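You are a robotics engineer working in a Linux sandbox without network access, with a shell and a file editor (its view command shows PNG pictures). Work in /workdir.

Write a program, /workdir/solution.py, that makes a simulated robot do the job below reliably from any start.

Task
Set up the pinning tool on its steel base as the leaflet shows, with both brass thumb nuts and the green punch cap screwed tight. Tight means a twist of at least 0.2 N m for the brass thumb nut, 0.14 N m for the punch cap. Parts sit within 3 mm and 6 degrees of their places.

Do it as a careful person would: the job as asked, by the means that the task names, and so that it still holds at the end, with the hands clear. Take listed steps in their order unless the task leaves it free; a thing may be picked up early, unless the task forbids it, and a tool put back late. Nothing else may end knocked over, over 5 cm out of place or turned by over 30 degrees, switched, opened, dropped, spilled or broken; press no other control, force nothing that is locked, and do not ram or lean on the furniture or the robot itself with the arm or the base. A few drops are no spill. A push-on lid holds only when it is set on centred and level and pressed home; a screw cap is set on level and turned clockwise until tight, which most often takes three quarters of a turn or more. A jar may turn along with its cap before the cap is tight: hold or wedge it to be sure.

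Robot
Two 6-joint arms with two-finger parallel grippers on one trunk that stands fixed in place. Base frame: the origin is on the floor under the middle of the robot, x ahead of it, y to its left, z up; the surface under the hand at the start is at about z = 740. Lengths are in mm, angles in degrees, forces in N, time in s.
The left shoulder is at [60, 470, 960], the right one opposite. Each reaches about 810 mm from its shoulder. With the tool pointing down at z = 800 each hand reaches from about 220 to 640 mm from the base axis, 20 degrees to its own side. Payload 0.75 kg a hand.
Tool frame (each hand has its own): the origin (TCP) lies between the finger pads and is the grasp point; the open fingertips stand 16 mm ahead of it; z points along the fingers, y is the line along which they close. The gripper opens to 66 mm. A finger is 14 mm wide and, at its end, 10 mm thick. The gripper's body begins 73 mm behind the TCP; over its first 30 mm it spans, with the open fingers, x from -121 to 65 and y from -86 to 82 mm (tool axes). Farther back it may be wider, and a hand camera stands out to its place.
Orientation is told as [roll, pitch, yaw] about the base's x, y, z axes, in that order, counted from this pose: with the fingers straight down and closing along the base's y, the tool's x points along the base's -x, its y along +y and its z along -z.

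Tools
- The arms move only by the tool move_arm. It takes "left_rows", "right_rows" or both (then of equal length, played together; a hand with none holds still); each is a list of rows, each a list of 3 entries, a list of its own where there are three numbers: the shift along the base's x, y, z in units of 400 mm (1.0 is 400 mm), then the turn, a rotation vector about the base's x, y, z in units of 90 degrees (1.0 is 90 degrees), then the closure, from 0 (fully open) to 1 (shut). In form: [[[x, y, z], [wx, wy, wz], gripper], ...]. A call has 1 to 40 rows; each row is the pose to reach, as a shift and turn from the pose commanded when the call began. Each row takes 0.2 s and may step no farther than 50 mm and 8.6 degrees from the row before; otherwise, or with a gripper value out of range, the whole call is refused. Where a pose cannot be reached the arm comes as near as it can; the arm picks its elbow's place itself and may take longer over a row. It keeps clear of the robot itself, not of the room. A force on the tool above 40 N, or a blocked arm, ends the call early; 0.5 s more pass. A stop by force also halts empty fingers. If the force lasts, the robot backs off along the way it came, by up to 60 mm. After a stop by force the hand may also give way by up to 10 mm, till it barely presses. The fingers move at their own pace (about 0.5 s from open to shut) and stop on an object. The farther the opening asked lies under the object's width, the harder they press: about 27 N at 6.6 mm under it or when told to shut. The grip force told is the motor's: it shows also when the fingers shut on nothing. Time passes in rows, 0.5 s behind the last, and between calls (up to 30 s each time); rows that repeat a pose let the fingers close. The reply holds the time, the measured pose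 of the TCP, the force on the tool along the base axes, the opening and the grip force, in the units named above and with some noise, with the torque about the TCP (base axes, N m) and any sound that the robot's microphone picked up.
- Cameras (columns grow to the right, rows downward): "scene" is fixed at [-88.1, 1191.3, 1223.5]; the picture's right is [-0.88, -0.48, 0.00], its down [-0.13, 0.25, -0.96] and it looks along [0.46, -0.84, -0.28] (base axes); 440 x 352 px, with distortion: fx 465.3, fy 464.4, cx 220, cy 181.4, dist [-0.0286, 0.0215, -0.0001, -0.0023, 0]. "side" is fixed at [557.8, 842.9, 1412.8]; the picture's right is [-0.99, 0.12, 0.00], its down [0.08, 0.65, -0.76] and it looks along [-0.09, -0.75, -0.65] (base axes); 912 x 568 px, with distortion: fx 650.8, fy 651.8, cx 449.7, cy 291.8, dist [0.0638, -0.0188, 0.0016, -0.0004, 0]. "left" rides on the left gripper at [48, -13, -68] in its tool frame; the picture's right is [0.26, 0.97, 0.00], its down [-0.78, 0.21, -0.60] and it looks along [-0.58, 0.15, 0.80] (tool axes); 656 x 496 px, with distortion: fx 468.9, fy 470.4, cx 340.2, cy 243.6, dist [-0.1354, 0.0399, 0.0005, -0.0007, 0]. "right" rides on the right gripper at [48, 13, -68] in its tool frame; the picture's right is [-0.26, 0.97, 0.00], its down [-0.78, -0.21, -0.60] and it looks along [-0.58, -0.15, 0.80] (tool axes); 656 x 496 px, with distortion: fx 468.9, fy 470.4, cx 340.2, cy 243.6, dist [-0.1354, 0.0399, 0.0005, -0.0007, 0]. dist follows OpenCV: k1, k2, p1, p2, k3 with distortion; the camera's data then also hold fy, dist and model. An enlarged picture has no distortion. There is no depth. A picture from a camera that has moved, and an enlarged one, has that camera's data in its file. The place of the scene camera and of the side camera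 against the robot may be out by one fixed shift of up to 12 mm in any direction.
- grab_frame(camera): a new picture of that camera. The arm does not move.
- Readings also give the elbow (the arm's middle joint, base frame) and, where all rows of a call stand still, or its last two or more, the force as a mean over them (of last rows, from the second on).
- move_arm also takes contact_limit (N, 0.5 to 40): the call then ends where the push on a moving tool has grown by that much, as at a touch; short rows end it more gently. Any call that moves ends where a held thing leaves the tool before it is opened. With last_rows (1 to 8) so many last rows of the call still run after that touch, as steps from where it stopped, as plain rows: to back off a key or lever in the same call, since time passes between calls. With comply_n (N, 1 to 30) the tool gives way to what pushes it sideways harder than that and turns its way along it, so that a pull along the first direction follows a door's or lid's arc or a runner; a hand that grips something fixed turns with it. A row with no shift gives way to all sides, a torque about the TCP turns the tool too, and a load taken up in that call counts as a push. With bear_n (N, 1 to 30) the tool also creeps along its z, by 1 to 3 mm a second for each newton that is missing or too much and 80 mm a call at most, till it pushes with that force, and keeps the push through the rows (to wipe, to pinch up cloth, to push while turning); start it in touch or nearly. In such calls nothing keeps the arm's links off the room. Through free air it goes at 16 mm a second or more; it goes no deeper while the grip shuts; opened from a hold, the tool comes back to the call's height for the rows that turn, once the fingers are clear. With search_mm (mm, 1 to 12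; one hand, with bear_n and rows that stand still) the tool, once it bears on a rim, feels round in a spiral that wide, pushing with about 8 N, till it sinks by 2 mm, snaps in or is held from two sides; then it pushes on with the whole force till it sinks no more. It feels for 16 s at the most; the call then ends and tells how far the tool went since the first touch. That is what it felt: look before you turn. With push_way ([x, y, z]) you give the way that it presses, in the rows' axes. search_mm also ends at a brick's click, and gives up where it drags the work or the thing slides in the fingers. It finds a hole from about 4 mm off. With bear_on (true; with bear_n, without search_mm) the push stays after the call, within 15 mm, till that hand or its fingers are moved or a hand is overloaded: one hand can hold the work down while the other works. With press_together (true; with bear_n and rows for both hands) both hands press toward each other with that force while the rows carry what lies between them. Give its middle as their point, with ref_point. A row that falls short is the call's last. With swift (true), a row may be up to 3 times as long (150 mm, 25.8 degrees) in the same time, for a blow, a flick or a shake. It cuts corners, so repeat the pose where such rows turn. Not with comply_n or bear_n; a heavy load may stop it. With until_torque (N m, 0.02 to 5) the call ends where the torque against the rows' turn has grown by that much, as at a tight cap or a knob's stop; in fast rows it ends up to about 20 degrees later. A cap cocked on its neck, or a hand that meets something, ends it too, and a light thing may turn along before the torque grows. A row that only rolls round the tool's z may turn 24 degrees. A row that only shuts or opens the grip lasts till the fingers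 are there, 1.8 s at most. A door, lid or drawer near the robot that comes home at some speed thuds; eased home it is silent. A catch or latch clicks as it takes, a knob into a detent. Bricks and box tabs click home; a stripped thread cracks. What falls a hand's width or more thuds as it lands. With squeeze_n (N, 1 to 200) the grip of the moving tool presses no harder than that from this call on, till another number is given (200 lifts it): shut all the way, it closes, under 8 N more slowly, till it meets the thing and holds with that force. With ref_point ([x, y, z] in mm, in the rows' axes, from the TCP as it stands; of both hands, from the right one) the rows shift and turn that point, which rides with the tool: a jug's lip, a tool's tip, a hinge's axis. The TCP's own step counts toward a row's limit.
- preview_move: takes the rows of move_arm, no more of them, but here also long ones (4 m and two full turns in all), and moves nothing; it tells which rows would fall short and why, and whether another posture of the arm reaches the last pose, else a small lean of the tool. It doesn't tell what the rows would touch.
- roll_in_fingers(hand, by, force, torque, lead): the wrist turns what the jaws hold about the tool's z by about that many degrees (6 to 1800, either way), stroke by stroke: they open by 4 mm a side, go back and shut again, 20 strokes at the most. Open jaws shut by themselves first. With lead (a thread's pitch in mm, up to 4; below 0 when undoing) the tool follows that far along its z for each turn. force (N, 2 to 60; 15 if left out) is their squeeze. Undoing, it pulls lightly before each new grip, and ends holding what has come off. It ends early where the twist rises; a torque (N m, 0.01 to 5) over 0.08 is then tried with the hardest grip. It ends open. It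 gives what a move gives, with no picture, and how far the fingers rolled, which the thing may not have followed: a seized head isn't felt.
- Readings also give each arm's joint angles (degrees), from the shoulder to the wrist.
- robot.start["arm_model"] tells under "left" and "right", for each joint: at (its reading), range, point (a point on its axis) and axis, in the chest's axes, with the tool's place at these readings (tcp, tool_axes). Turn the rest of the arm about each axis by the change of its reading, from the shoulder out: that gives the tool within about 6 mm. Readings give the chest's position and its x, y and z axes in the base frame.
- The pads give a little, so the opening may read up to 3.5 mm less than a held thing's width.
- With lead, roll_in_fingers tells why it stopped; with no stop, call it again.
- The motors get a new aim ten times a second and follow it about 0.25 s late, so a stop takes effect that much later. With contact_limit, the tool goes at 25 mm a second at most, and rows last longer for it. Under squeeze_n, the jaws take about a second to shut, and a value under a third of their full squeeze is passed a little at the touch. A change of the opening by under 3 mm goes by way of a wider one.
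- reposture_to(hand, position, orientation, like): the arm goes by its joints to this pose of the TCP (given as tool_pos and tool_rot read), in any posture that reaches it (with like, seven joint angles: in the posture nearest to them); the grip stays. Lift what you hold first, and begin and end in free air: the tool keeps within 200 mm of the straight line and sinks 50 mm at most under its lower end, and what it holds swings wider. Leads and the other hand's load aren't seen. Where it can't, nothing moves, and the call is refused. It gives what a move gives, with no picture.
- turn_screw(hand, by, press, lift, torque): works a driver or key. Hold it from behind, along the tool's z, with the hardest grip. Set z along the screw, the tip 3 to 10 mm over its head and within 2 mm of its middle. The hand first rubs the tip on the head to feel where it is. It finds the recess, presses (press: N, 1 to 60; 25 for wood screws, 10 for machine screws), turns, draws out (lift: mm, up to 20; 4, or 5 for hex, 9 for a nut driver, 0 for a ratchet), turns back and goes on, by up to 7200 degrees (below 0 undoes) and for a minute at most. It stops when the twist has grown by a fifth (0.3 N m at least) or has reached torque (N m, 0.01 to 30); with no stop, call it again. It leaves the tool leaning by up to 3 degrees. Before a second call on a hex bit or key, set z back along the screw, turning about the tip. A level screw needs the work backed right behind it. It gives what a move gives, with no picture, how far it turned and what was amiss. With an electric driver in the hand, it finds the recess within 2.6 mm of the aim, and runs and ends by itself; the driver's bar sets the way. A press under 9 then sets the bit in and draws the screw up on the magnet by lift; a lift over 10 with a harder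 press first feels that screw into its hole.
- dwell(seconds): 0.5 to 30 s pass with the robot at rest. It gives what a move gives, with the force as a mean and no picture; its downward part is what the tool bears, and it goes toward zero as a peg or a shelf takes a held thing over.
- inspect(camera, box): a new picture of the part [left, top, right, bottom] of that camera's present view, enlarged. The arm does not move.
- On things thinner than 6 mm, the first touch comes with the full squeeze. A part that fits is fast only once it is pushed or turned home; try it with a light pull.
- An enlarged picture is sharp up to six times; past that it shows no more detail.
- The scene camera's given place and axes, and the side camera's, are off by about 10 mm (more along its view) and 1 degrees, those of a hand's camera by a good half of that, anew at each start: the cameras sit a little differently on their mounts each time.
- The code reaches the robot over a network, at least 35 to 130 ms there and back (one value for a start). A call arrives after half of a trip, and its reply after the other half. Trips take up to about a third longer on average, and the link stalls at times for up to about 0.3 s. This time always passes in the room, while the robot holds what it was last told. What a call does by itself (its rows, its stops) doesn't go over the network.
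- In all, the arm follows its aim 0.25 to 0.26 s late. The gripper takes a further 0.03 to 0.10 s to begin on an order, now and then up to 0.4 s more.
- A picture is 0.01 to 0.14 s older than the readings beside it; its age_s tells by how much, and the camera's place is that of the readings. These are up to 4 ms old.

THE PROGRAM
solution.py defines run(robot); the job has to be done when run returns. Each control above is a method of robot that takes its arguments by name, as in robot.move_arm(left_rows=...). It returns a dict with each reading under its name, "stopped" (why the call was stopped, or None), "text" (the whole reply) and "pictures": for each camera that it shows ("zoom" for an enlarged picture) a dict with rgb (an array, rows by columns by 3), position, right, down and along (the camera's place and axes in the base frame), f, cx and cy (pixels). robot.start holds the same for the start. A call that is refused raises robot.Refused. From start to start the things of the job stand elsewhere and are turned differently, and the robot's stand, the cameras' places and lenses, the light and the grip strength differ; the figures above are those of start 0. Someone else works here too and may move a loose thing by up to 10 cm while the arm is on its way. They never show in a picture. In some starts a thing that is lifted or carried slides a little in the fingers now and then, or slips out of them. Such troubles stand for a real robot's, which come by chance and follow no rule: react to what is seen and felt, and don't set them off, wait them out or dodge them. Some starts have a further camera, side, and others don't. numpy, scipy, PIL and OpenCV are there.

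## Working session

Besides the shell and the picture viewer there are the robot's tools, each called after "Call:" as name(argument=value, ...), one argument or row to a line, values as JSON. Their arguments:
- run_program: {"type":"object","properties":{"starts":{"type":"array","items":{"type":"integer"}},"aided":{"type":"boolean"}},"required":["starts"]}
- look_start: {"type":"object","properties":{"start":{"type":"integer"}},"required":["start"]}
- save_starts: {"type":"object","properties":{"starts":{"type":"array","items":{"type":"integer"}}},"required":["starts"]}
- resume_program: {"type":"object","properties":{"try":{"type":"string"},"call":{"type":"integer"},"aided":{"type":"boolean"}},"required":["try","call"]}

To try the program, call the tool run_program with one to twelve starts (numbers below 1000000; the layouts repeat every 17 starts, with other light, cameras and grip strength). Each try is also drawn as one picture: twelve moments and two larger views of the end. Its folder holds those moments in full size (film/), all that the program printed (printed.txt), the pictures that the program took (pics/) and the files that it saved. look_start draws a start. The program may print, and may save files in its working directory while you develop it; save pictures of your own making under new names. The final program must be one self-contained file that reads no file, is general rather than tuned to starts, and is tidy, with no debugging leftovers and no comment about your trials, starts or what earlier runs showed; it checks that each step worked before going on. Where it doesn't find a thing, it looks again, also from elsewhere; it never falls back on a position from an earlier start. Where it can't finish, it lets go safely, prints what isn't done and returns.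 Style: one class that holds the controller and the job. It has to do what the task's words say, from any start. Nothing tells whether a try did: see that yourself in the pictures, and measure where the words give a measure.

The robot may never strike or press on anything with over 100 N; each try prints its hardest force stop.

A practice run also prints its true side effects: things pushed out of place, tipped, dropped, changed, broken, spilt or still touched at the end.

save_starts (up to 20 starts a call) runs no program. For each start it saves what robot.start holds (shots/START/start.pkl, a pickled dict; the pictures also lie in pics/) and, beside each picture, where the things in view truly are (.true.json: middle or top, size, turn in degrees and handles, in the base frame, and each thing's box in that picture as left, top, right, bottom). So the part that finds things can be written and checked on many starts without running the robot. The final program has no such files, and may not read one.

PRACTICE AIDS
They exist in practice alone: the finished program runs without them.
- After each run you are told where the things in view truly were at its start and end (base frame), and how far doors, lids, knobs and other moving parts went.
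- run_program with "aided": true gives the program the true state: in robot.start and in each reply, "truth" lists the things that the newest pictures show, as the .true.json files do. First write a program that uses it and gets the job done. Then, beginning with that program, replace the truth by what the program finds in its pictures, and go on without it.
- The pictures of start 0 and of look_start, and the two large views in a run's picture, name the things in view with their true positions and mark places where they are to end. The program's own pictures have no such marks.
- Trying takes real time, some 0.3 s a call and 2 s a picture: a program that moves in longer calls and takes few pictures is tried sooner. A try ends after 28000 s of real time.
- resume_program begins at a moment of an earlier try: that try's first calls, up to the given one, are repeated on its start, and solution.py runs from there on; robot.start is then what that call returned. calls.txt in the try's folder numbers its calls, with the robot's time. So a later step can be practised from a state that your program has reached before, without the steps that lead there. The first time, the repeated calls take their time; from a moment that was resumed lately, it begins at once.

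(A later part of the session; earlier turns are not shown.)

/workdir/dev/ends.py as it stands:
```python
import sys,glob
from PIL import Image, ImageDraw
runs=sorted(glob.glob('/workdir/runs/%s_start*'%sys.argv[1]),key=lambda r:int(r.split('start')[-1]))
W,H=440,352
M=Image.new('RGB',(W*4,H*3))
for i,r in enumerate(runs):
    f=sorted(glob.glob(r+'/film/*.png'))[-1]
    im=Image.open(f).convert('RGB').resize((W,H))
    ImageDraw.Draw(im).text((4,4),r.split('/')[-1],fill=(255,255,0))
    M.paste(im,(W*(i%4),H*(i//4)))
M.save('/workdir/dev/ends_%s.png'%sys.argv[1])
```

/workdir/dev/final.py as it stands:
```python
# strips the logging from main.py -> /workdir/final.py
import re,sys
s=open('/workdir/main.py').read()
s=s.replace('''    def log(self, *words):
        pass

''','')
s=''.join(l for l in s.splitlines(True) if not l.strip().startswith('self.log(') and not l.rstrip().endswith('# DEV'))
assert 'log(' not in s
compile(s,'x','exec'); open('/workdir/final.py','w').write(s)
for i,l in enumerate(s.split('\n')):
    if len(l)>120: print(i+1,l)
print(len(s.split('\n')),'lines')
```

Call:
run_program(
  starts=[151,154,155,156,157,158,159,160,161,162,163,164],
)

```text
start 151: the program ran to its end; ended at 1333 s after 644 calls; force stops 0; side effects: none; picture: runs/037_start151/film.png
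truly, at the start (base frame, mm): tool base middle [327.0, 57.0, 768.0], turned 88.0 degrees; nest block middle [343.0, -188.0, 746.0], turned -148.0 degrees; anvil bush middle [619.0, 322.0, 752.0], turned -135.0 degrees; strap clamp middle [500.0, -2.0, 744.0], turned 157.0 degrees; guide pillar middle [526.0, 268.0, 788.0], turned -90.0 degrees; die spring middle [370.0, 308.0, 760.0], turned -127.0 degrees; strap clamp middle [489.0, -99.0, 744.0], turned -152.0 degrees; guide pillar middle [526.0, 152.0, 788.0], turned -90.0 degrees; die spring middle [586.0, 238.0, 760.0], turned 96.0 degrees; top bar middle [549.0, -292.0, 752.0], turned -2.0 degrees; punch middle [555.0, 68.0, 746.0], turned 96.0 degrees; brass thumb nut middle [446.0, 64.0, 747.0], turned -145.0 degrees; brass thumb nut middle [390.0, 198.0, 747.0], turned -100.0 degrees; punch cap middle [444.0, 220.0, 757.0], turned 11.0 degrees; brown mailer right inner wall middle [255.0, 756.0, 741.0], turned to 0.0 degrees (shut 90.0, open 0.0); jack board middle [235.0, 635.0, 748.0], turned -98.0 degrees
truly, at the end (base frame, mm): tool base middle [325.0, 61.0, 768.0], turned 89.0 degrees; nest block middle [328.0, 60.0, 766.0], turned 89.0 degrees; anvil bush middle [311.0, 60.0, 772.0], turned 176.0 degrees; strap clamp middle [349.0, 116.0, 776.0], turned 88.0 degrees; guide pillar middle [301.0, -7.0, 788.0], turned -81.0 degrees; die spring middle [301.0, -7.0, 780.0], turned 129.0 degrees; strap clamp middle [345.0, 4.0, 776.0], turned -91.0 degrees; guide pillar middle [306.0, 129.0, 788.0], turned -81.0 degrees; die spring middle [306.0, 129.0, 780.0], turned 80.0 degrees; top bar middle [304.0, 60.0, 812.0], turned 88.0 degrees; punch middle [312.0, 59.0, 812.0], turned -86.0 degrees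; brass thumb nut middle [346.0, 4.0, 788.0], turned 176.0 degrees; brass thumb nut middle [349.0, 116.0, 788.0], turned 73.0 degrees; punch cap middle [312.0, 60.0, 832.0], turned -11.0 degrees; jack board middle [235.0, 635.0, 748.0], turned -98.0 degrees; blue plug middle [340.0, -421.0, 746.0], turned 0.0 degrees
truly, parts that move: brown mailer right inner wall turns from 90 (shut) to 0 (open) degrees: 0 at the start, 0 to 0 on the way, 0 at the end

start 154: the program ran to its end; ended at 1526 s after 771 calls; force stops 0; side effects: none; picture: runs/037_start154/film.png
truly, at the start (base frame, mm): tool base middle [455.0, 145.0, 768.0], turned -62.0 degrees; nest block middle [423.0, -67.0, 746.0], turned 103.0 degrees; anvil bush middle [615.0, 343.0, 752.0], turned -175.0 degrees; strap clamp middle [317.0, 182.0, 744.0], turned 86.0 degrees; guide pillar middle [576.0, 418.0, 788.0], turned -90.0 degrees; die spring middle [590.0, 233.0, 760.0], turned -83.0 degrees; strap clamp middle [450.0, -185.0, 744.0], turned -51.0 degrees; guide pillar middle [576.0, 302.0, 788.0], turned -90.0 degrees; die spring middle [479.0, 421.0, 760.0], turned -175.0 degrees; top bar middle [568.0, -119.0, 752.0], turned -90.0 degrees; punch middle [465.0, 296.0, 746.0], turned -58.0 degrees; brass thumb nut middle [386.0, 369.0, 747.0], turned -148.0 degrees; brass thumb nut middle [496.0, -24.0, 747.0], turned -168.0 degrees; punch cap middle [320.0, 386.0, 757.0], turned -96.0 degrees; yellow plug middle [355.0, -259.0, 746.0], turned 0.0 degrees; blue plug middle [390.0, -271.0, 746.0], turned 0.0 degrees
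truly, at the end (base frame, mm): tool base middle [451.0, 149.0, 768.0], turned -64.0 degrees; nest block middle [448.0, 147.0, 766.0], turned -64.0 degrees; anvil bush middle [464.0, 155.0, 772.0], turned 166.0 degrees; strap clamp middle [406.0, 189.0, 776.0], turned 116.0 degrees; guide pillar middle [499.0, 97.0, 788.0], turned -120.0 degrees; die spring middle [500.0, 97.0, 780.0], turned -85.0 degrees; strap clamp middle [456.0, 89.0, 776.0], turned 116.0 degrees; guide pillar middle [441.0, 220.0, 788.0], turned -52.0 degrees; die spring middle [442.0, 220.0, 780.0], turned 124.0 degrees; top bar middle [470.0, 159.0, 812.0], turned -65.0 degrees; punch middle [463.0, 155.0, 812.0], turned 155.0 degrees; brass thumb nut middle [407.0, 189.0, 788.0], turned 167.0 degrees; brass thumb nut middle [456.0, 89.0, 788.0], turned 164.0 degrees; punch cap middle [463.0, 156.0, 832.0], turned -110.0 degrees; blue plug middle [390.0, -271.0, 746.0], turned 0.0 degrees; yellow plug middle [355.0, -259.0, 746.0], turned 0.0 degrees

start 155: the program ran to its end; ended at 1620 s after 816 calls; force stops 0; side effects: none; picture: runs/037_start155/film.png
truly, at the start (base frame, mm): tool base middle [426.0, 0.0, 768.0], turned -90.0 degrees; nest block middle [355.0, -211.0, 746.0], turned 99.0 degrees; anvil bush middle [342.0, -13.0, 752.0], turned -1.0 degrees; strap clamp middle [371.0, -322.0, 744.0], turned 94.0 degrees; guide pillar middle [576.0, 268.0, 788.0], turned -90.0 degrees; die spring middle [350.0, 269.0, 760.0], turned 87.0 degrees; strap clamp middle [486.0, -341.0, 744.0], turned 81.0 degrees; guide pillar middle [576.0, 152.0, 788.0], turned -90.0 degrees; die spring middle [506.0, 200.0, 760.0], turned 165.0 degrees; top bar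 middle [495.0, -200.0, 752.0], turned 94.0 degrees; punch middle [329.0, 88.0, 746.0], turned -71.0 degrees; brass thumb nut middle [596.0, 48.0, 747.0], turned -119.0 degrees; brass thumb nut middle [397.0, 264.0, 747.0], turned 164.0 degrees; punch cap middle [522.0, -44.0, 757.0], turned 44.0 degrees; yellow plug middle [355.0, -409.0, 746.0], turned 0.0 degrees; blue plug middle [390.0, -421.0, 746.0], turned 0.0 degrees
truly, at the end (base frame, mm): tool base middle [424.0, 2.0, 768.0], turned -91.0 degrees; nest block middle [421.0, 2.0, 766.0], turned -91.0 degrees; anvil bush middle [438.0, 1.0, 772.0], turned -14.0 degrees; strap clamp middle [401.0, -54.0, 776.0], turned 89.0 degrees; guide pillar middle [447.0, 69.0, 788.0], turned -80.0 degrees; die spring middle [447.0, 69.0, 780.0], turned 146.0 degrees; strap clamp middle [403.0, 57.0, 776.0], turned 90.0 degrees; guide pillar middle [444.0, -67.0, 788.0], turned -102.0 degrees; die spring middle [444.0, -67.0, 780.0], turned 164.0 degrees; top bar middle [445.0, 1.0, 812.0], turned -92.0 degrees; punch middle [437.0, 2.0, 812.0], turned -26.0 degrees; brass thumb nut middle [401.0, -54.0, 788.0], turned -156.0 degrees; brass thumb nut middle [402.0, 58.0, 788.0], turned 25.0 degrees; punch cap middle [437.0, 2.0, 832.0], turned 41.0 degrees; jack board middle [285.0, 635.0, 748.0], turned -98.0 degrees; yellow plug middle [355.0, -409.0, 746.0], turned 0.0 degrees
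truly, parts that move: brown mailer right inner wall turns from 90 (shut) to 0 (open) degrees: 0 at the start, 0 to 0 on the way, 0 at the end

start 156: the program ran to its end; ended at 1474 s after 716 calls; force stops 0; side effects: none; picture: runs/037_start156/film.png
truly, at the start (base frame, mm): tool base middle [412.0, 84.0, 768.0], turned 176.0 degrees; nest block middle [313.0, -189.0, 746.0], turned 111.0 degrees; anvil bush middle [438.0, 431.0, 752.0], turned -71.0 degrees; strap clamp middle [282.0, -7.0, 744.0], turned -93.0 degrees; guide pillar middle [476.0, 368.0, 788.0], turned -90.0 degrees; die spring middle [411.0, 279.0, 760.0], turned -170.0 degrees; strap clamp middle [434.0, -81.0, 744.0], turned -135.0 degrees; guide pillar middle [476.0, 252.0, 788.0], turned -90.0 degrees; die spring middle [276.0, 128.0, 760.0], turned -156.0 degrees; top bar middle [467.0, -193.0, 752.0], turned 16.0 degrees; punch middle [319.0, 357.0, 746.0], turned -1.0 degrees; brass thumb nut middle [282.0, 267.0, 747.0], turned -79.0 degrees; brass thumb nut middle [339.0, 208.0, 747.0], turned -178.0 degrees; punch cap middle [631.0, 400.0, 757.0], turned 64.0 degrees; white plug middle [362.0, -309.0, 746.0], turned -180.0 degrees; green plug middle [395.0, -321.0, 746.0], turned 0.0 degrees
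truly, at the end (base frame, mm): tool base middle [407.0, 90.0, 768.0], turned 177.0 degrees; nest block middle [408.0, 93.0, 766.0], turned 177.0 degrees; anvil bush middle [407.0, 77.0, 772.0], turned -104.0 degrees; strap clamp middle [464.0, 109.0, 776.0], turned 177.0 degrees; guide pillar middle [338.0, 73.0, 788.0], turned -172.0 degrees; die spring middle [474.0, 64.0, 780.0], turned 157.0 degrees; strap clamp middle [353.0, 115.0, 776.0], turned 177.0 degrees; guide pillar middle [474.0, 64.0, 788.0], turned -128.0 degrees; die spring middle [338.0, 73.0, 780.0], turned 112.0 degrees; top bar middle [406.0, 68.0, 812.0], turned 175.0 degrees; punch middle [406.0, 76.0, 812.0], turned -47.0 degrees; brass thumb nut middle [353.0, 115.0, 788.0], turned -113.0 degrees; brass thumb nut middle [465.0, 109.0, 788.0], turned -170.0 degrees; punch cap middle [406.0, 76.0, 832.0], turned -90.0 degrees; green plug middle [395.0, -321.0, 746.0], turned 0.0 degrees; white plug middle [362.0, -309.0, 746.0], turned -180.0 degrees
truly, parts that move: brown mailer right lid wing turns from 90 (shut) to 0 (open) degrees: 0 at the start, 0 to 0 on the way, 0 at the end; brown mailer right back ear turns from 90 (shut) to 0 (open) degrees: 0 at the start, 0 to 0 on the way, 0 at the end; brown mailer right inner wall turns from 90 (shut) to 0 (open) degrees: 0 at the start, 0 to 0 on the way, 0 at the end

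start 157: the program ran to its end; ended at 1480 s after 721 calls; force stops 0; side effects: none; picture: runs/037_start157/film.png
truly, at the start (base frame, mm): tool base middle [361.0, 10.0, 768.0], turned 170.0 degrees; nest block middle [333.0, -172.0, 746.0], turned -60.0 degrees; anvil bush middle [346.0, 326.0, 752.0], turned -137.0 degrees; strap clamp middle [611.0, -182.0, 744.0], turned -71.0 degrees; guide pillar middle [526.0, 368.0, 788.0], turned -90.0 degrees; die spring middle [562.0, 258.0, 760.0], turned 161.0 degrees; strap clamp middle [508.0, -118.0, 744.0], turned -12.0 degrees; guide pillar middle [526.0, 252.0, 788.0], turned -90.0 degrees; die spring middle [411.0, 427.0, 760.0], turned -89.0 degrees; top bar middle [515.0, 59.0, 752.0], turned -74.0 degrees; punch middle [397.0, 175.0, 746.0], turned 29.0 degrees; brass thumb nut middle [508.0, 177.0, 747.0], turned 0.0 degrees; brass thumb nut middle [293.0, 196.0, 747.0], turned 36.0 degrees; punch cap middle [713.0, 358.0, 757.0], turned -77.0 degrees; yellow plug middle [305.0, -309.0, 746.0], turned 0.0 degrees; blue plug middle [340.0, -321.0, 746.0], turned 0.0 degrees
truly, at the end (base frame, mm): tool base middle [359.0, 14.0, 768.0], turned 170.0 degrees; nest block middle [360.0, 17.0, 766.0], turned 171.0 degrees; anvil bush middle [357.0, 0.0, 772.0], turned -162.0 degrees; strap clamp middle [308.0, 45.0, 776.0], turned -9.0 degrees; guide pillar middle [422.0, -20.0, 788.0], turned -134.0 degrees; die spring middle [288.0, 5.0, 780.0], turned 62.0 degrees; strap clamp middle [417.0, 26.0, 776.0], turned -9.0 degrees; guide pillar middle [288.0, 5.0, 788.0], turned -134.0 degrees; die spring middle [422.0, -20.0, 780.0], turned -89.0 degrees; top bar middle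 [355.0, -8.0, 812.0], turned 169.0 degrees; punch middle [356.0, 0.0, 812.0], turned 103.0 degrees; brass thumb nut middle [308.0, 45.0, 788.0], turned 27.0 degrees; brass thumb nut middle [418.0, 26.0, 788.0], turned 21.0 degrees; punch cap middle [356.0, 0.0, 832.0], turned -83.0 degrees; red plug middle [375.0, -333.0, 746.0], turned 0.0 degrees; blue plug middle [340.0, -321.0, 746.0], turned 0.0 degrees

start 158: the program ran to its end; ended at 1305 s after 633 calls; force stops 0; side effects: none; picture: runs/037_start158/film.png
truly, at the start (base frame, mm): tool base middle [427.0, 35.0, 768.0], turned -101.0 degrees; nest block middle [565.0, 26.0, 746.0], turned -144.0 degrees; anvil bush middle [483.0, 354.0, 752.0], turned 57.0 degrees; strap clamp middle [473.0, -107.0, 744.0], turned -38.0 degrees; guide pillar middle [576.0, 418.0, 788.0], turned -90.0 degrees; die spring middle [509.0, 239.0, 760.0], turned 73.0 degrees; strap clamp middle [330.0, 145.0, 744.0], turned 95.0 degrees; guide pillar middle [576.0, 302.0, 788.0], turned -90.0 degrees; die spring middle [443.0, 496.0, 760.0], turned 116.0 degrees; top bar middle [621.0, -167.0, 752.0], turned -158.0 degrees; punch middle [376.0, 212.0, 746.0], turned 160.0 degrees; brass thumb nut middle [331.0, 299.0, 747.0], turned 120.0 degrees; brass thumb nut middle [433.0, 236.0, 747.0], turned -5.0 degrees; punch cap middle [388.0, 354.0, 757.0], turned -176.0 degrees; yellow plug middle [355.0, -259.0, 746.0], turned 0.0 degrees; blue plug middle [390.0, -271.0, 746.0], turned 0.0 degrees
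truly, at the end (base frame, mm): tool base middle [426.0, 37.0, 768.0], turned -101.0 degrees; nest block middle [423.0, 38.0, 766.0], turned -101.0 degrees; anvil bush middle [439.0, 34.0, 772.0], turned 17.0 degrees; strap clamp middle [394.0, -14.0, 776.0], turned 78.0 degrees; guide pillar middle [462.0, 99.0, 788.0], turned -100.0 degrees; die spring middle [434.0, -33.0, 780.0], turned 48.0 degrees; strap clamp middle [415.0, 96.0, 776.0], turned 79.0 degrees; guide pillar middle [433.0, -34.0, 788.0], turned -113.0 degrees; die spring middle [462.0, 99.0, 780.0], turned 120.0 degrees; top bar middle [447.0, 33.0, 812.0], turned -103.0 degrees; punch middle [439.0, 35.0, 812.0], turned 94.0 degrees; brass thumb nut middle [415.0, 96.0, 788.0], turned 29.0 degrees; brass thumb nut middle [393.0, -14.0, 788.0], turned -82.0 degrees; punch cap middle [440.0, 35.0, 832.0], turned 162.0 degrees; jack board middle [285.0, 785.0, 748.0], turned -98.0 degrees; blue plug middle [390.0, -271.0, 746.0], turned 0.0 degrees

start 159: the program ran to its end; ended at 1271 s after 613 calls; force stops 0; side effects: none; picture: runs/037_start159/film.png
truly, at the start (base frame, mm): tool base middle [383.0, 181.0, 768.0], turned -92.0 degrees; nest block middle [415.0, 9.0, 746.0], turned 71.0 degrees; anvil bush middle [266.0, 223.0, 752.0], turned 118.0 degrees; strap clamp middle [526.0, -175.0, 744.0], turned -92.0 degrees; guide pillar middle [526.0, 418.0, 788.0], turned -90.0 degrees; die spring middle [344.0, 333.0, 760.0], turned -2.0 degrees; strap clamp middle [338.0, 36.0, 744.0], turned 92.0 degrees; guide pillar middle [526.0, 302.0, 788.0], turned -90.0 degrees; die spring middle [536.0, 486.0, 760.0], turned -131.0 degrees; top bar middle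 [515.0, -5.0, 752.0], turned 102.0 degrees; punch middle [314.0, 412.0, 746.0], turned 145.0 degrees; brass thumb nut middle [428.0, 463.0, 747.0], turned 132.0 degrees; brass thumb nut middle [399.0, 342.0, 747.0], turned 145.0 degrees; punch cap middle [460.0, 347.0, 757.0], turned 21.0 degrees; leaflet middle [683.0, 157.0, 873.0], turned -93.0 degrees; yellow plug middle [305.0, -259.0, 746.0], turned 0.0 degrees
truly, at the end (base frame, mm): tool base middle [381.0, 183.0, 768.0], turned -92.0 degrees; nest block middle [378.0, 183.0, 766.0], turned -93.0 degrees; anvil bush middle [395.0, 182.0, 772.0], turned 116.0 degrees; strap clamp middle [357.0, 128.0, 776.0], turned -92.0 degrees; guide pillar middle [408.0, 250.0, 788.0], turned -91.0 degrees; die spring middle [407.0, 250.0, 780.0], turned 71.0 degrees; strap clamp middle [362.0, 240.0, 776.0], turned 88.0 degrees; guide pillar middle [399.0, 114.0, 788.0], turned -106.0 degrees; die spring middle [399.0, 114.0, 780.0], turned 139.0 degrees; top bar middle [403.0, 182.0, 812.0], turned -94.0 degrees; punch middle [395.0, 182.0, 812.0], turned -80.0 degrees; brass thumb nut middle [362.0, 240.0, 788.0], turned -24.0 degrees; brass thumb nut middle [357.0, 128.0, 788.0], turned 47.0 degrees; punch cap middle [395.0, 182.0, 832.0], turned 9.0 degrees; jack board middle [235.0, 785.0, 748.0], turned -98.0 degrees; red plug middle [375.0, -283.0, 746.0], turned 0.0 degrees

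start 160: the program ran to its end; ended at 1534 s after 770 calls; force stops 0; side effects: none; picture: runs/037_start160/film.png
truly, at the start (base frame, mm): tool base middle [511.0, 83.0, 768.0], turned -92.0 degrees; nest block middle [518.0, -252.0, 746.0], turned -45.0 degrees; anvil bush middle [420.0, 181.0, 752.0], turned 127.0 degrees; strap clamp middle [396.0, -73.0, 744.0], turned -39.0 degrees; guide pillar middle [626.0, 318.0, 788.0], turned -90.0 degrees; die spring middle [540.0, 289.0, 760.0], turned -101.0 degrees; strap clamp middle [421.0, -201.0, 744.0], turned -77.0 degrees; guide pillar middle [626.0, 202.0, 788.0], turned -90.0 degrees; die spring middle [548.0, 217.0, 760.0], turned -143.0 degrees; top bar middle [551.0, -148.0, 752.0], turned 174.0 degrees; punch middle [768.0, 359.0, 746.0], turned -121.0 degrees; brass thumb nut middle [635.0, -37.0, 747.0], turned 57.0 degrees; brass thumb nut middle [493.0, 218.0, 747.0], turned 177.0 degrees; punch cap middle [610.0, 27.0, 757.0], turned 71.0 degrees; jack board middle [335.0, 685.0, 748.0], turned -98.0 degrees; brown mailer right inner wall middle [355.0, 806.0, 741.0], turned to 0.0 degrees (shut 90.0, open 0.0)
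truly, at the end (base frame, mm): tool base middle [509.0, 86.0, 768.0], turned -92.0 degrees; nest block middle [506.0, 86.0, 766.0], turned -92.0 degrees; anvil bush middle [523.0, 85.0, 772.0], turned 123.0 degrees; strap clamp middle [489.0, 142.0, 776.0], turned -93.0 degrees; guide pillar middle [535.0, 153.0, 788.0], turned -81.0 degrees; die spring middle [534.0, 153.0, 780.0], turned -56.0 degrees; strap clamp middle [486.0, 30.0, 776.0], turned 88.0 degrees; guide pillar middle [528.0, 17.0, 788.0], turned -103.0 degrees; die spring middle [528.0, 17.0, 780.0], turned -144.0 degrees; top bar middle [532.0, 85.0, 812.0], turned -94.0 degrees; punch middle [523.0, 86.0, 812.0], turned 116.0 degrees; brass thumb nut middle [486.0, 30.0, 788.0], turned 50.0 degrees; brass thumb nut middle [489.0, 142.0, 788.0], turned 91.0 degrees; punch cap middle [524.0, 86.0, 832.0], turned 145.0 degrees; jack board middle [335.0, 685.0, 748.0], turned -98.0 degrees; yellow plug middle [405.0, -359.0, 746.0], turned 0.0 degrees
truly, parts that move: brown mailer right inner wall turns from 90 (shut) to 0 (open) degrees: 0 at the start, 0 to 0 on the way, 0 at the end

start 161: the program ran to its end; ended at 1546 s after 753 calls; force stops 0; side effects: none; picture: runs/037_start161/film.png
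truly, at the start (base frame, mm): tool base middle [386.0, 78.0, 768.0], turned -18.0 degrees; nest block middle [339.0, -87.0, 746.0], turned 57.0 degrees; anvil bush middle [379.0, 206.0, 752.0], turned 51.0 degrees; strap clamp middle [526.0, 61.0, 744.0], turned -180.0 degrees; guide pillar middle [526.0, 368.0, 788.0], turned -90.0 degrees; die spring middle [410.0, 345.0, 760.0], turned -32.0 degrees; strap clamp middle [380.0, -189.0, 744.0], turned -124.0 degrees; guide pillar middle [526.0, 252.0, 788.0], turned -90.0 degrees; die spring middle [463.0, 336.0, 760.0], turned 147.0 degrees; top bar middle [496.0, -184.0, 752.0], turned -108.0 degrees; punch middle [337.0, 337.0, 746.0], turned -82.0 degrees; brass thumb nut middle [307.0, 195.0, 747.0], turned -157.0 degrees; brass thumb nut middle [438.0, 226.0, 747.0], turned -74.0 degrees; punch cap middle [378.0, 268.0, 757.0], turned 179.0 degrees; yellow plug middle [305.0, -309.0, 746.0], turned 0.0 degrees; blue plug middle [340.0, -321.0, 746.0], turned 0.0 degrees
truly, at the end (base frame, mm): tool base middle [384.0, 82.0, 768.0], turned -19.0 degrees; nest block middle [383.0, 79.0, 766.0], turned -20.0 degrees; anvil bush middle [389.0, 94.0, 772.0], turned 46.0 degrees; strap clamp middle [324.0, 79.0, 776.0], turned 161.0 degrees; guide pillar middle [455.0, 79.0, 788.0], turned 170.0 degrees; die spring middle [327.0, 126.0, 780.0], turned -84.0 degrees; strap clamp middle [430.0, 43.0, 776.0], turned -19.0 degrees; guide pillar middle [327.0, 126.0, 788.0], turned -144.0 degrees; die spring middle [455.0, 79.0, 780.0], turned 159.0 degrees; top bar middle [391.0, 103.0, 812.0], turned -21.0 degrees; punch middle [388.0, 95.0, 812.0], turned -58.0 degrees; brass thumb nut middle [324.0, 79.0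, 788.0], turned 138.0 degrees; brass thumb nut middle [429.0, 42.0, 788.0], turned -139.0 degrees; punch cap middle [388.0, 95.0, 832.0], turned 157.0 degrees; jack board middle [235.0, 735.0, 748.0], turned -98.0 degrees; red plug middle [375.0, -333.0, 746.0], turned 0.0 degrees

start 162: the program ran to its end; ended at 1713 s after 864 calls; force stops 0; side effects: none; picture: runs/037_start162/film.png
truly, at the start (base frame, mm): tool base middle [450.0, 126.0, 768.0], turned -86.0 degrees; nest block middle [398.0, -57.0, 746.0], turned 90.0 degrees; anvil bush middle [347.0, 191.0, 752.0], turned 128.0 degrees; strap clamp middle [384.0, -242.0, 744.0], turned 8.0 degrees; guide pillar middle [576.0, 368.0, 788.0], turned -90.0 degrees; die spring middle [461.0, 295.0, 760.0], turned -178.0 degrees; strap clamp middle [362.0, 40.0, 744.0], turned -88.0 degrees; guide pillar middle [576.0, 252.0, 788.0], turned -90.0 degrees; die spring middle [417.0, 279.0, 760.0], turned 107.0 degrees; top bar middle [550.0, -72.0, 752.0], turned -179.0 degrees; punch middle [533.0, 428.0, 746.0], turned -92.0 degrees; brass thumb nut middle [561.0, 127.0, 747.0], turned -102.0 degrees; brass thumb nut middle [422.0, 339.0, 747.0], turned -85.0 degrees; punch cap middle [325.0, -28.0, 757.0], turned 126.0 degrees; yellow plug middle [355.0, -309.0, 746.0], turned 0.0 degrees; blue plug middle [390.0, -321.0, 746.0], turned 0.0 degrees
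truly, at the end (base frame, mm): tool base middle [448.0, 129.0, 768.0], turned -87.0 degrees; nest block middle [445.0, 129.0, 766.0], turned -86.0 degrees; anvil bush middle [461.0, 130.0, 772.0], turned 132.0 degrees; strap clamp middle [429.0, 72.0, 776.0], turned -86.0 degrees; guide pillar middle [467.0, 198.0, 788.0], turned -87.0 degrees; die spring middle [467.0, 199.0, 780.0], turned -142.0 degrees; strap clamp middle [423.0, 183.0, 776.0], turned -87.0 degrees; guide pillar middle [472.0, 63.0, 788.0], turned -100.0 degrees; die spring middle [472.0, 63.0, 780.0], turned 95.0 degrees; top bar middle [469.0, 131.0, 812.0], turned -88.0 degrees; punch middle [461.0, 130.0, 812.0], turned 172.0 degrees; brass thumb nut middle [429.0, 72.0, 788.0], turned 177.0 degrees; brass thumb nut middle [423.0, 184.0, 788.0], turned -163.0 degrees; punch cap middle [461.0, 130.0, 832.0], turned 93.0 degrees; jack board middle [285.0, 735.0, 748.0], turned -98.0 degrees; yellow plug middle [355.0, -309.0, 746.0], turned 0.0 degrees

start 163: the program ran to its end; ended at 1392 s after 648 calls; force stops 0; side effects: none; picture: runs/037_start163/film.png
truly, at the start (base frame, mm): tool base middle [367.0, 96.0, 768.0], turned -100.0 degrees; nest block middle [437.0, -180.0, 746.0], turned -75.0 degrees; anvil bush middle [515.0, 262.0, 752.0], turned 161.0 degrees; strap clamp middle [357.0, -240.0, 744.0], turned -116.0 degrees; guide pillar middle [576.0, 318.0, 788.0], turned -90.0 degrees; die spring middle [520.0, 393.0, 760.0], turned -169.0 degrees; strap clamp middle [391.0, -85.0, 744.0], turned -1.0 degrees; guide pillar middle [576.0, 202.0, 788.0], turned -90.0 degrees; die spring middle [466.0, 131.0, 760.0], turned -145.0 degrees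; top bar middle [532.0, -42.0, 752.0], turned 84.0 degrees; punch middle [454.0, 273.0, 746.0], turned 90.0 degrees; brass thumb nut middle [541.0, 106.0, 747.0], turned -120.0 degrees; brass thumb nut middle [488.0, 203.0, 747.0], turned 175.0 degrees; punch cap middle [343.0, 347.0, 757.0], turned 14.0 degrees; yellow plug middle [355.0, -359.0, 746.0], turned 0.0 degrees; blue plug middle [390.0, -371.0, 746.0], turned 0.0 degrees
truly, at the end (base frame, mm): tool base middle [365.0, 99.0, 768.0], turned -101.0 degrees; nest block middle [362.0, 99.0, 766.0], turned -102.0 degrees; anvil bush middle [379.0, 95.0, 772.0], turned 120.0 degrees; strap clamp middle [354.0, 158.0, 776.0], turned 79.0 degrees; guide pillar middle [401.0, 161.0, 788.0], turned -90.0 degrees; die spring middle [372.0, 28.0, 780.0], turned 168.0 degrees; strap clamp middle [333.0, 49.0, 776.0], turned 79.0 degrees; guide pillar middle [372.0, 28.0, 788.0], turned -92.0 degrees; die spring middle [401.0, 161.0, 780.0], turned -142.0 degrees; top bar middle [387.0, 95.0, 812.0], turned -103.0 degrees; punch middle [379.0, 96.0, 812.0], turned -64.0 degrees; brass thumb nut middle [333.0, 48.0, 788.0], turned -178.0 degrees; brass thumb nut middle [354.0, 158.0, 788.0], turned 73.0 degrees; punch cap middle [379.0, 96.0, 832.0], turned -14.0 degrees; jack board middle [285.0, 685.0, 748.0], turned -98.0 degrees; yellow plug middle [355.0, -359.0, 746.0], turned 0.0 degrees
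truly, parts that move: brown mailer right inner wall turns from 90 (shut) to 0 (open) degrees: 0 at the start, 0 to 0 on the way, 0 at the end

start 164: the program ran to its end; ended at 1458 s after 729 calls; force stops 0; side effects: none; picture: runs/037_start164/film.png
truly, at the start (base frame, mm): tool base middle [385.0, 136.0, 768.0], turned -78.0 degrees; nest block middle [413.0, -121.0, 746.0], turned -125.0 degrees; anvil bush middle [359.0, 293.0, 752.0], turned 13.0 degrees; strap clamp middle [357.0, -13.0, 744.0], turned 48.0 degrees; guide pillar middle [526.0, 368.0, 788.0], turned -90.0 degrees; die spring middle [293.0, 310.0, 760.0], turned 66.0 degrees; strap clamp middle [440.0, -2.0, 744.0], turned -150.0 degrees; guide pillar middle [526.0, 252.0, 788.0], turned -90.0 degrees; die spring middle [432.0, 416.0, 760.0], turned 37.0 degrees; top bar middle [568.0, -237.0, 752.0], turned 6.0 degrees; punch middle [277.0, 161.0, 746.0], turned -27.0 degrees; brass thumb nut middle [591.0, 398.0, 747.0], turned -161.0 degrees; brass thumb nut middle [659.0, -141.0, 747.0], turned 6.0 degrees; punch cap middle [428.0, 350.0, 757.0], turned 74.0 degrees; leaflet middle [679.0, 114.0, 873.0], turned -86.0 degrees; yellow plug middle [305.0, -309.0, 746.0], turned 0.0 degrees
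truly, at the end (base frame, mm): tool base middle [384.0, 136.0, 768.0], turned -79.0 degrees; nest block middle [381.0, 136.0, 766.0], turned -79.0 degrees; anvil bush middle [398.0, 139.0, 772.0], turned 8.0 degrees; strap clamp middle [352.0, 188.0, 776.0], turned 101.0 degrees; guide pillar middle [420.0, 73.0, 788.0], turned -45.0 degrees; die spring middle [420.0, 73.0, 780.0], turned 65.0 degrees; strap clamp middle [374.0, 78.0, 776.0], turned -78.0 degrees; guide pillar middle [394.0, 206.0, 788.0], turned -46.0 degrees; die spring middle [394.0, 207.0, 780.0], turned 64.0 degrees; top bar middle [407.0, 139.0, 812.0], turned -79.0 degrees; punch middle [399.0, 137.0, 812.0], turned 151.0 degrees; brass thumb nut middle [352.0, 187.0, 788.0], turned -5.0 degrees; brass thumb nut middle [374.0, 77.0, 788.0], turned -4.0 degrees; punch cap middle [399.0, 137.0, 832.0], turned 62.0 degrees; jack board middle [235.0, 735.0, 748.0], turned -98.0 degrees; red plug middle [375.0, -333.0, 746.0], turned 0.0 degrees
```

```bash
cd /workdir && cmp solution.py final.py && echo same && cmp solution.py dev/final_v3.py && echo same_v3 && python3 dev/ends.py 037; ls -la dev/ends_037.png; wc -l solution.py; python3 -m py_compile solution.py && echo compiles
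```

```text
same
same_v3
-rw-r--r-- 1 agent agent 1723025 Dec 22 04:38 dev/ends_037.png
2050 solution.py
compiles
```

```bash
cd /workdir && grep -nE "open\(|pickle|imread|np\.load|truth|start [0-9]|trial|debug|TODO|imwrite" solution.py | head -30; grep -nE "^class |^def " solution.py | head -60; ls
```

```text
20:def varied(record, **changes):
27:def rot(vector):
31:def unrot(matrix):
35:def pose(position=(0, 0, 0), turn=(0, 0, 0)):
41:def spin(axis, degrees):
45:def twist(six):
49:def untwist(T):
53:def inv(T):
57:def apply(T, points):
61:def adjoint(T):
66:def spread(shift, rise, tilt, turn):
71:def own_axes(T):
76:def middle_of(form, T):
80:def raised(T, height):
84:def norm(vectors):
104:def chain(hand, q):
114:def forward(hand, q):
118:def inverse(hand, T):
134:def within_limits(q, beyond=0):
138:def hand_balls(hand, opening):
148:def pointing_down(position, yaw, lean=0):
156:def shape(boxes=(), turned=(), holes=(), lines=(), step=1.5):
204:def both_sides(x, *rest):
208:def through(holes, thickness):
237:def finger_corners(width, side):
245:def finger_outline(width, hand):
258:def behind_fingers(width, eye, points, margin=0.8):
275:def hidden(solids, eye, points, margin=-0.25):
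288:def distance(solids, points):
299:def part_balls(form):
306:def outline(form, eye):
329:def camera_pose(picture):
336:def edge_field(rgb):
345:def project(view, points):
355:def rays(view, pixels):
362:def in_picture(view, pixels, border=3):
366:def edge_strength(view, pixels, normals, interpolation=cv2.INTER_CUBIC):
374:def nearby_edges(view, pixels, normals, reach):
386:def on_rim(mask, pixels, normals, offsets, quality):
394:def trace(view, form, C, covered):
408:def pixel_rates(view, C, line):
416:def coarse_offsets(view, line, rates, covariance, window):
438:def fit(view, form, expected, covariance, covered):
472:def edge_pixels(view):
490:def lens(picture):
496:def white_balance(picture, mount, width):
505:def colour_masks(rgb, gains):
519:def vote(form, rest, edges, count):
573:def tipped(kind, axis, degrees):
649:class PinningToolJob:
2049:def run(robot):
__pycache__
dev
final.py
main.py
pics
runs
shots
solution.py
src
src_v2
start0
v
```

View /workdir/dev/ends_037.png

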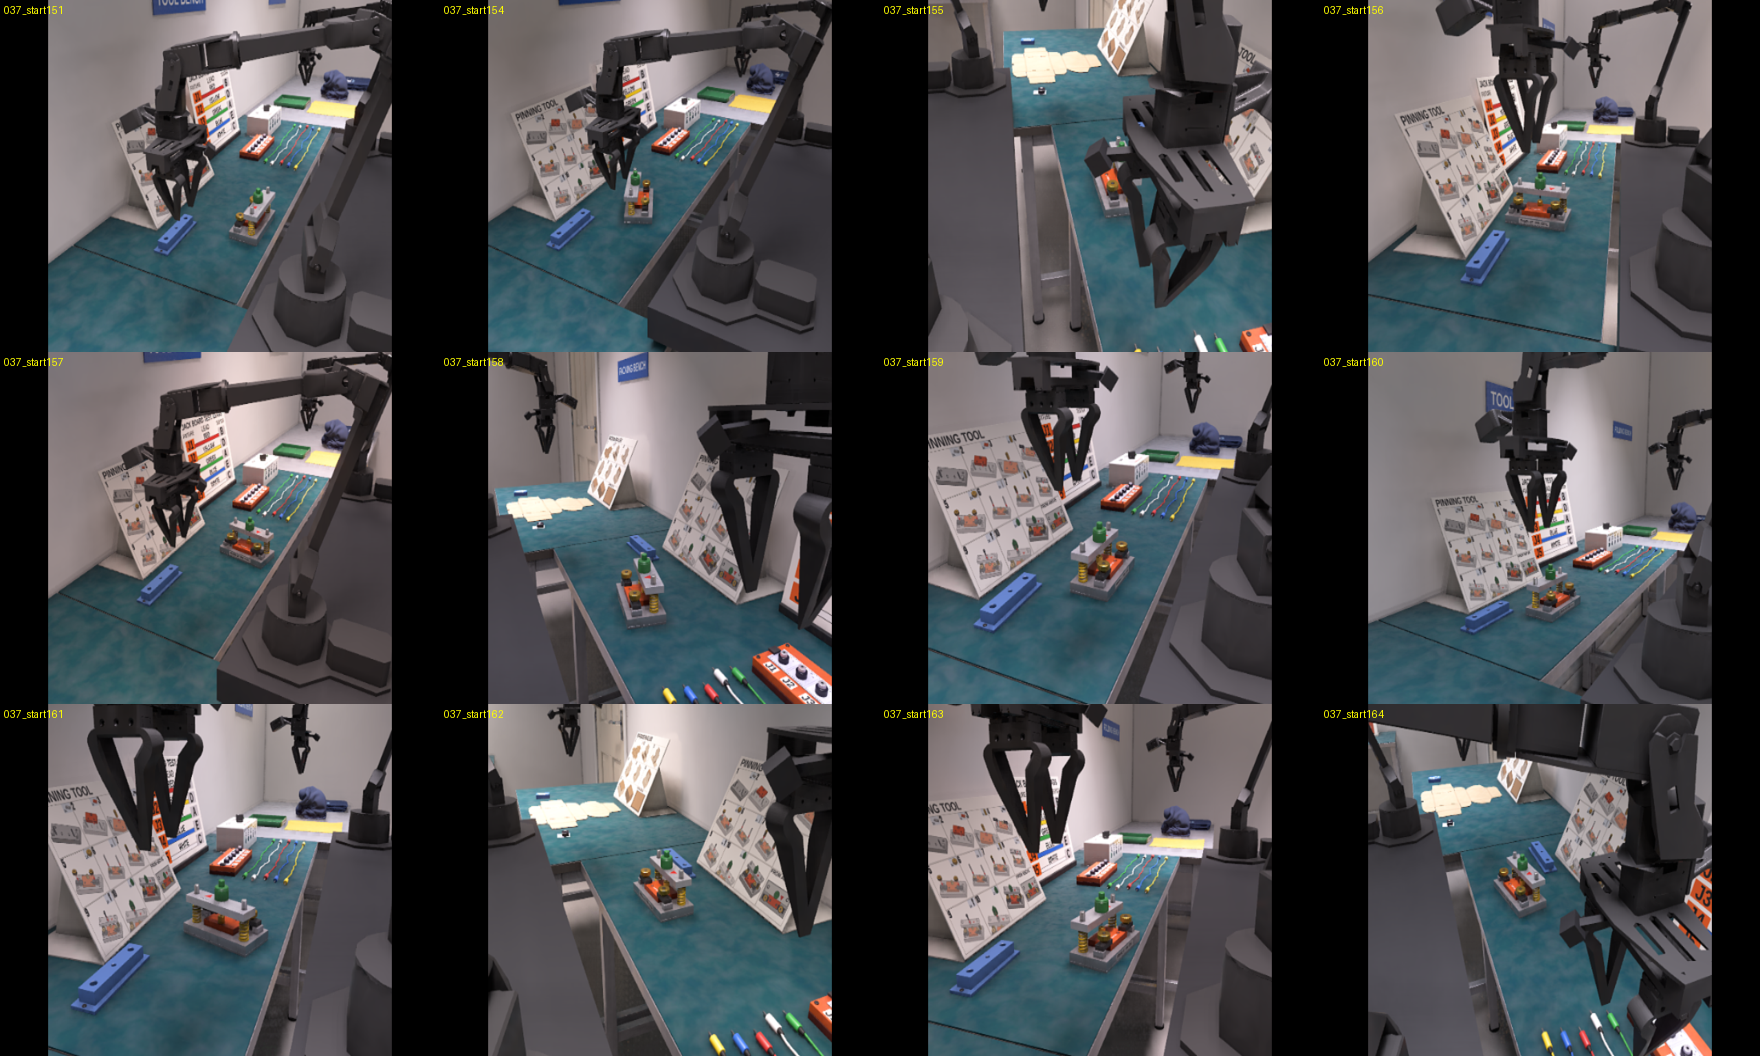

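```bash
cd /workdir && ls runs | tail -30; for d in runs/037*; do echo "== $d"; ls $d | head -20; done 2>/dev/null | head -60
```

```text
035_start136
035_start137
035_start138
035_start139
035_start140
035_start141
036_start142
036_start143
036_start144
036_start145
036_start146
036_start147
036_start148
036_start149
036_start150
036_start151
036_start152
036_start153
037_start151
037_start154
037_start155
037_start156
037_start157
037_start158
037_start159
037_start160
037_start161
037_start162
037_start163
037_start164
== runs/037_start151
calls.txt
film
film.png
pics
printed.txt
solution.py
== runs/037_start154
calls.txt
film
film.png
pics
printed.txt
solution.py
== runs/037_start155
calls.txt
film
film.png
pics
printed.txt
solution.py
== runs/037_start156
calls.txt
film
film.png
pics
printed.txt
solution.py
== runs/037_start157
calls.txt
film
film.png
pics
printed.txt
solution.py
== runs/037_start158
calls.txt
film
film.png
pics
printed.txt
solution.py
== runs/037_start159
calls.txt
film
film.png
pics
printed.txt
solution.py
== runs/037_start160
calls.txt
film
film.png
pics
printed.txt
solution.py
== runs/037_start161
calls.txt
film
film.png
```

```bash
cd /workdir && for d in runs/037_*; do cmp -s $d/solution.py solution.py && s=same || s=DIFF; echo "$d $s | $(tr '\n' ' ' < $d/printed.txt | cut -c1-200)"; done
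```

```text
runs/037_start151 same | 
runs/037_start154 same | 
runs/037_start155 same | 
runs/037_start156 same | 
runs/037_start157 same | 
runs/037_start158 same | 
runs/037_start159 same | 
runs/037_start160 same | 
runs/037_start161 same | 
runs/037_start162 same | 
runs/037_start163 same | 
runs/037_start164 same | 
```

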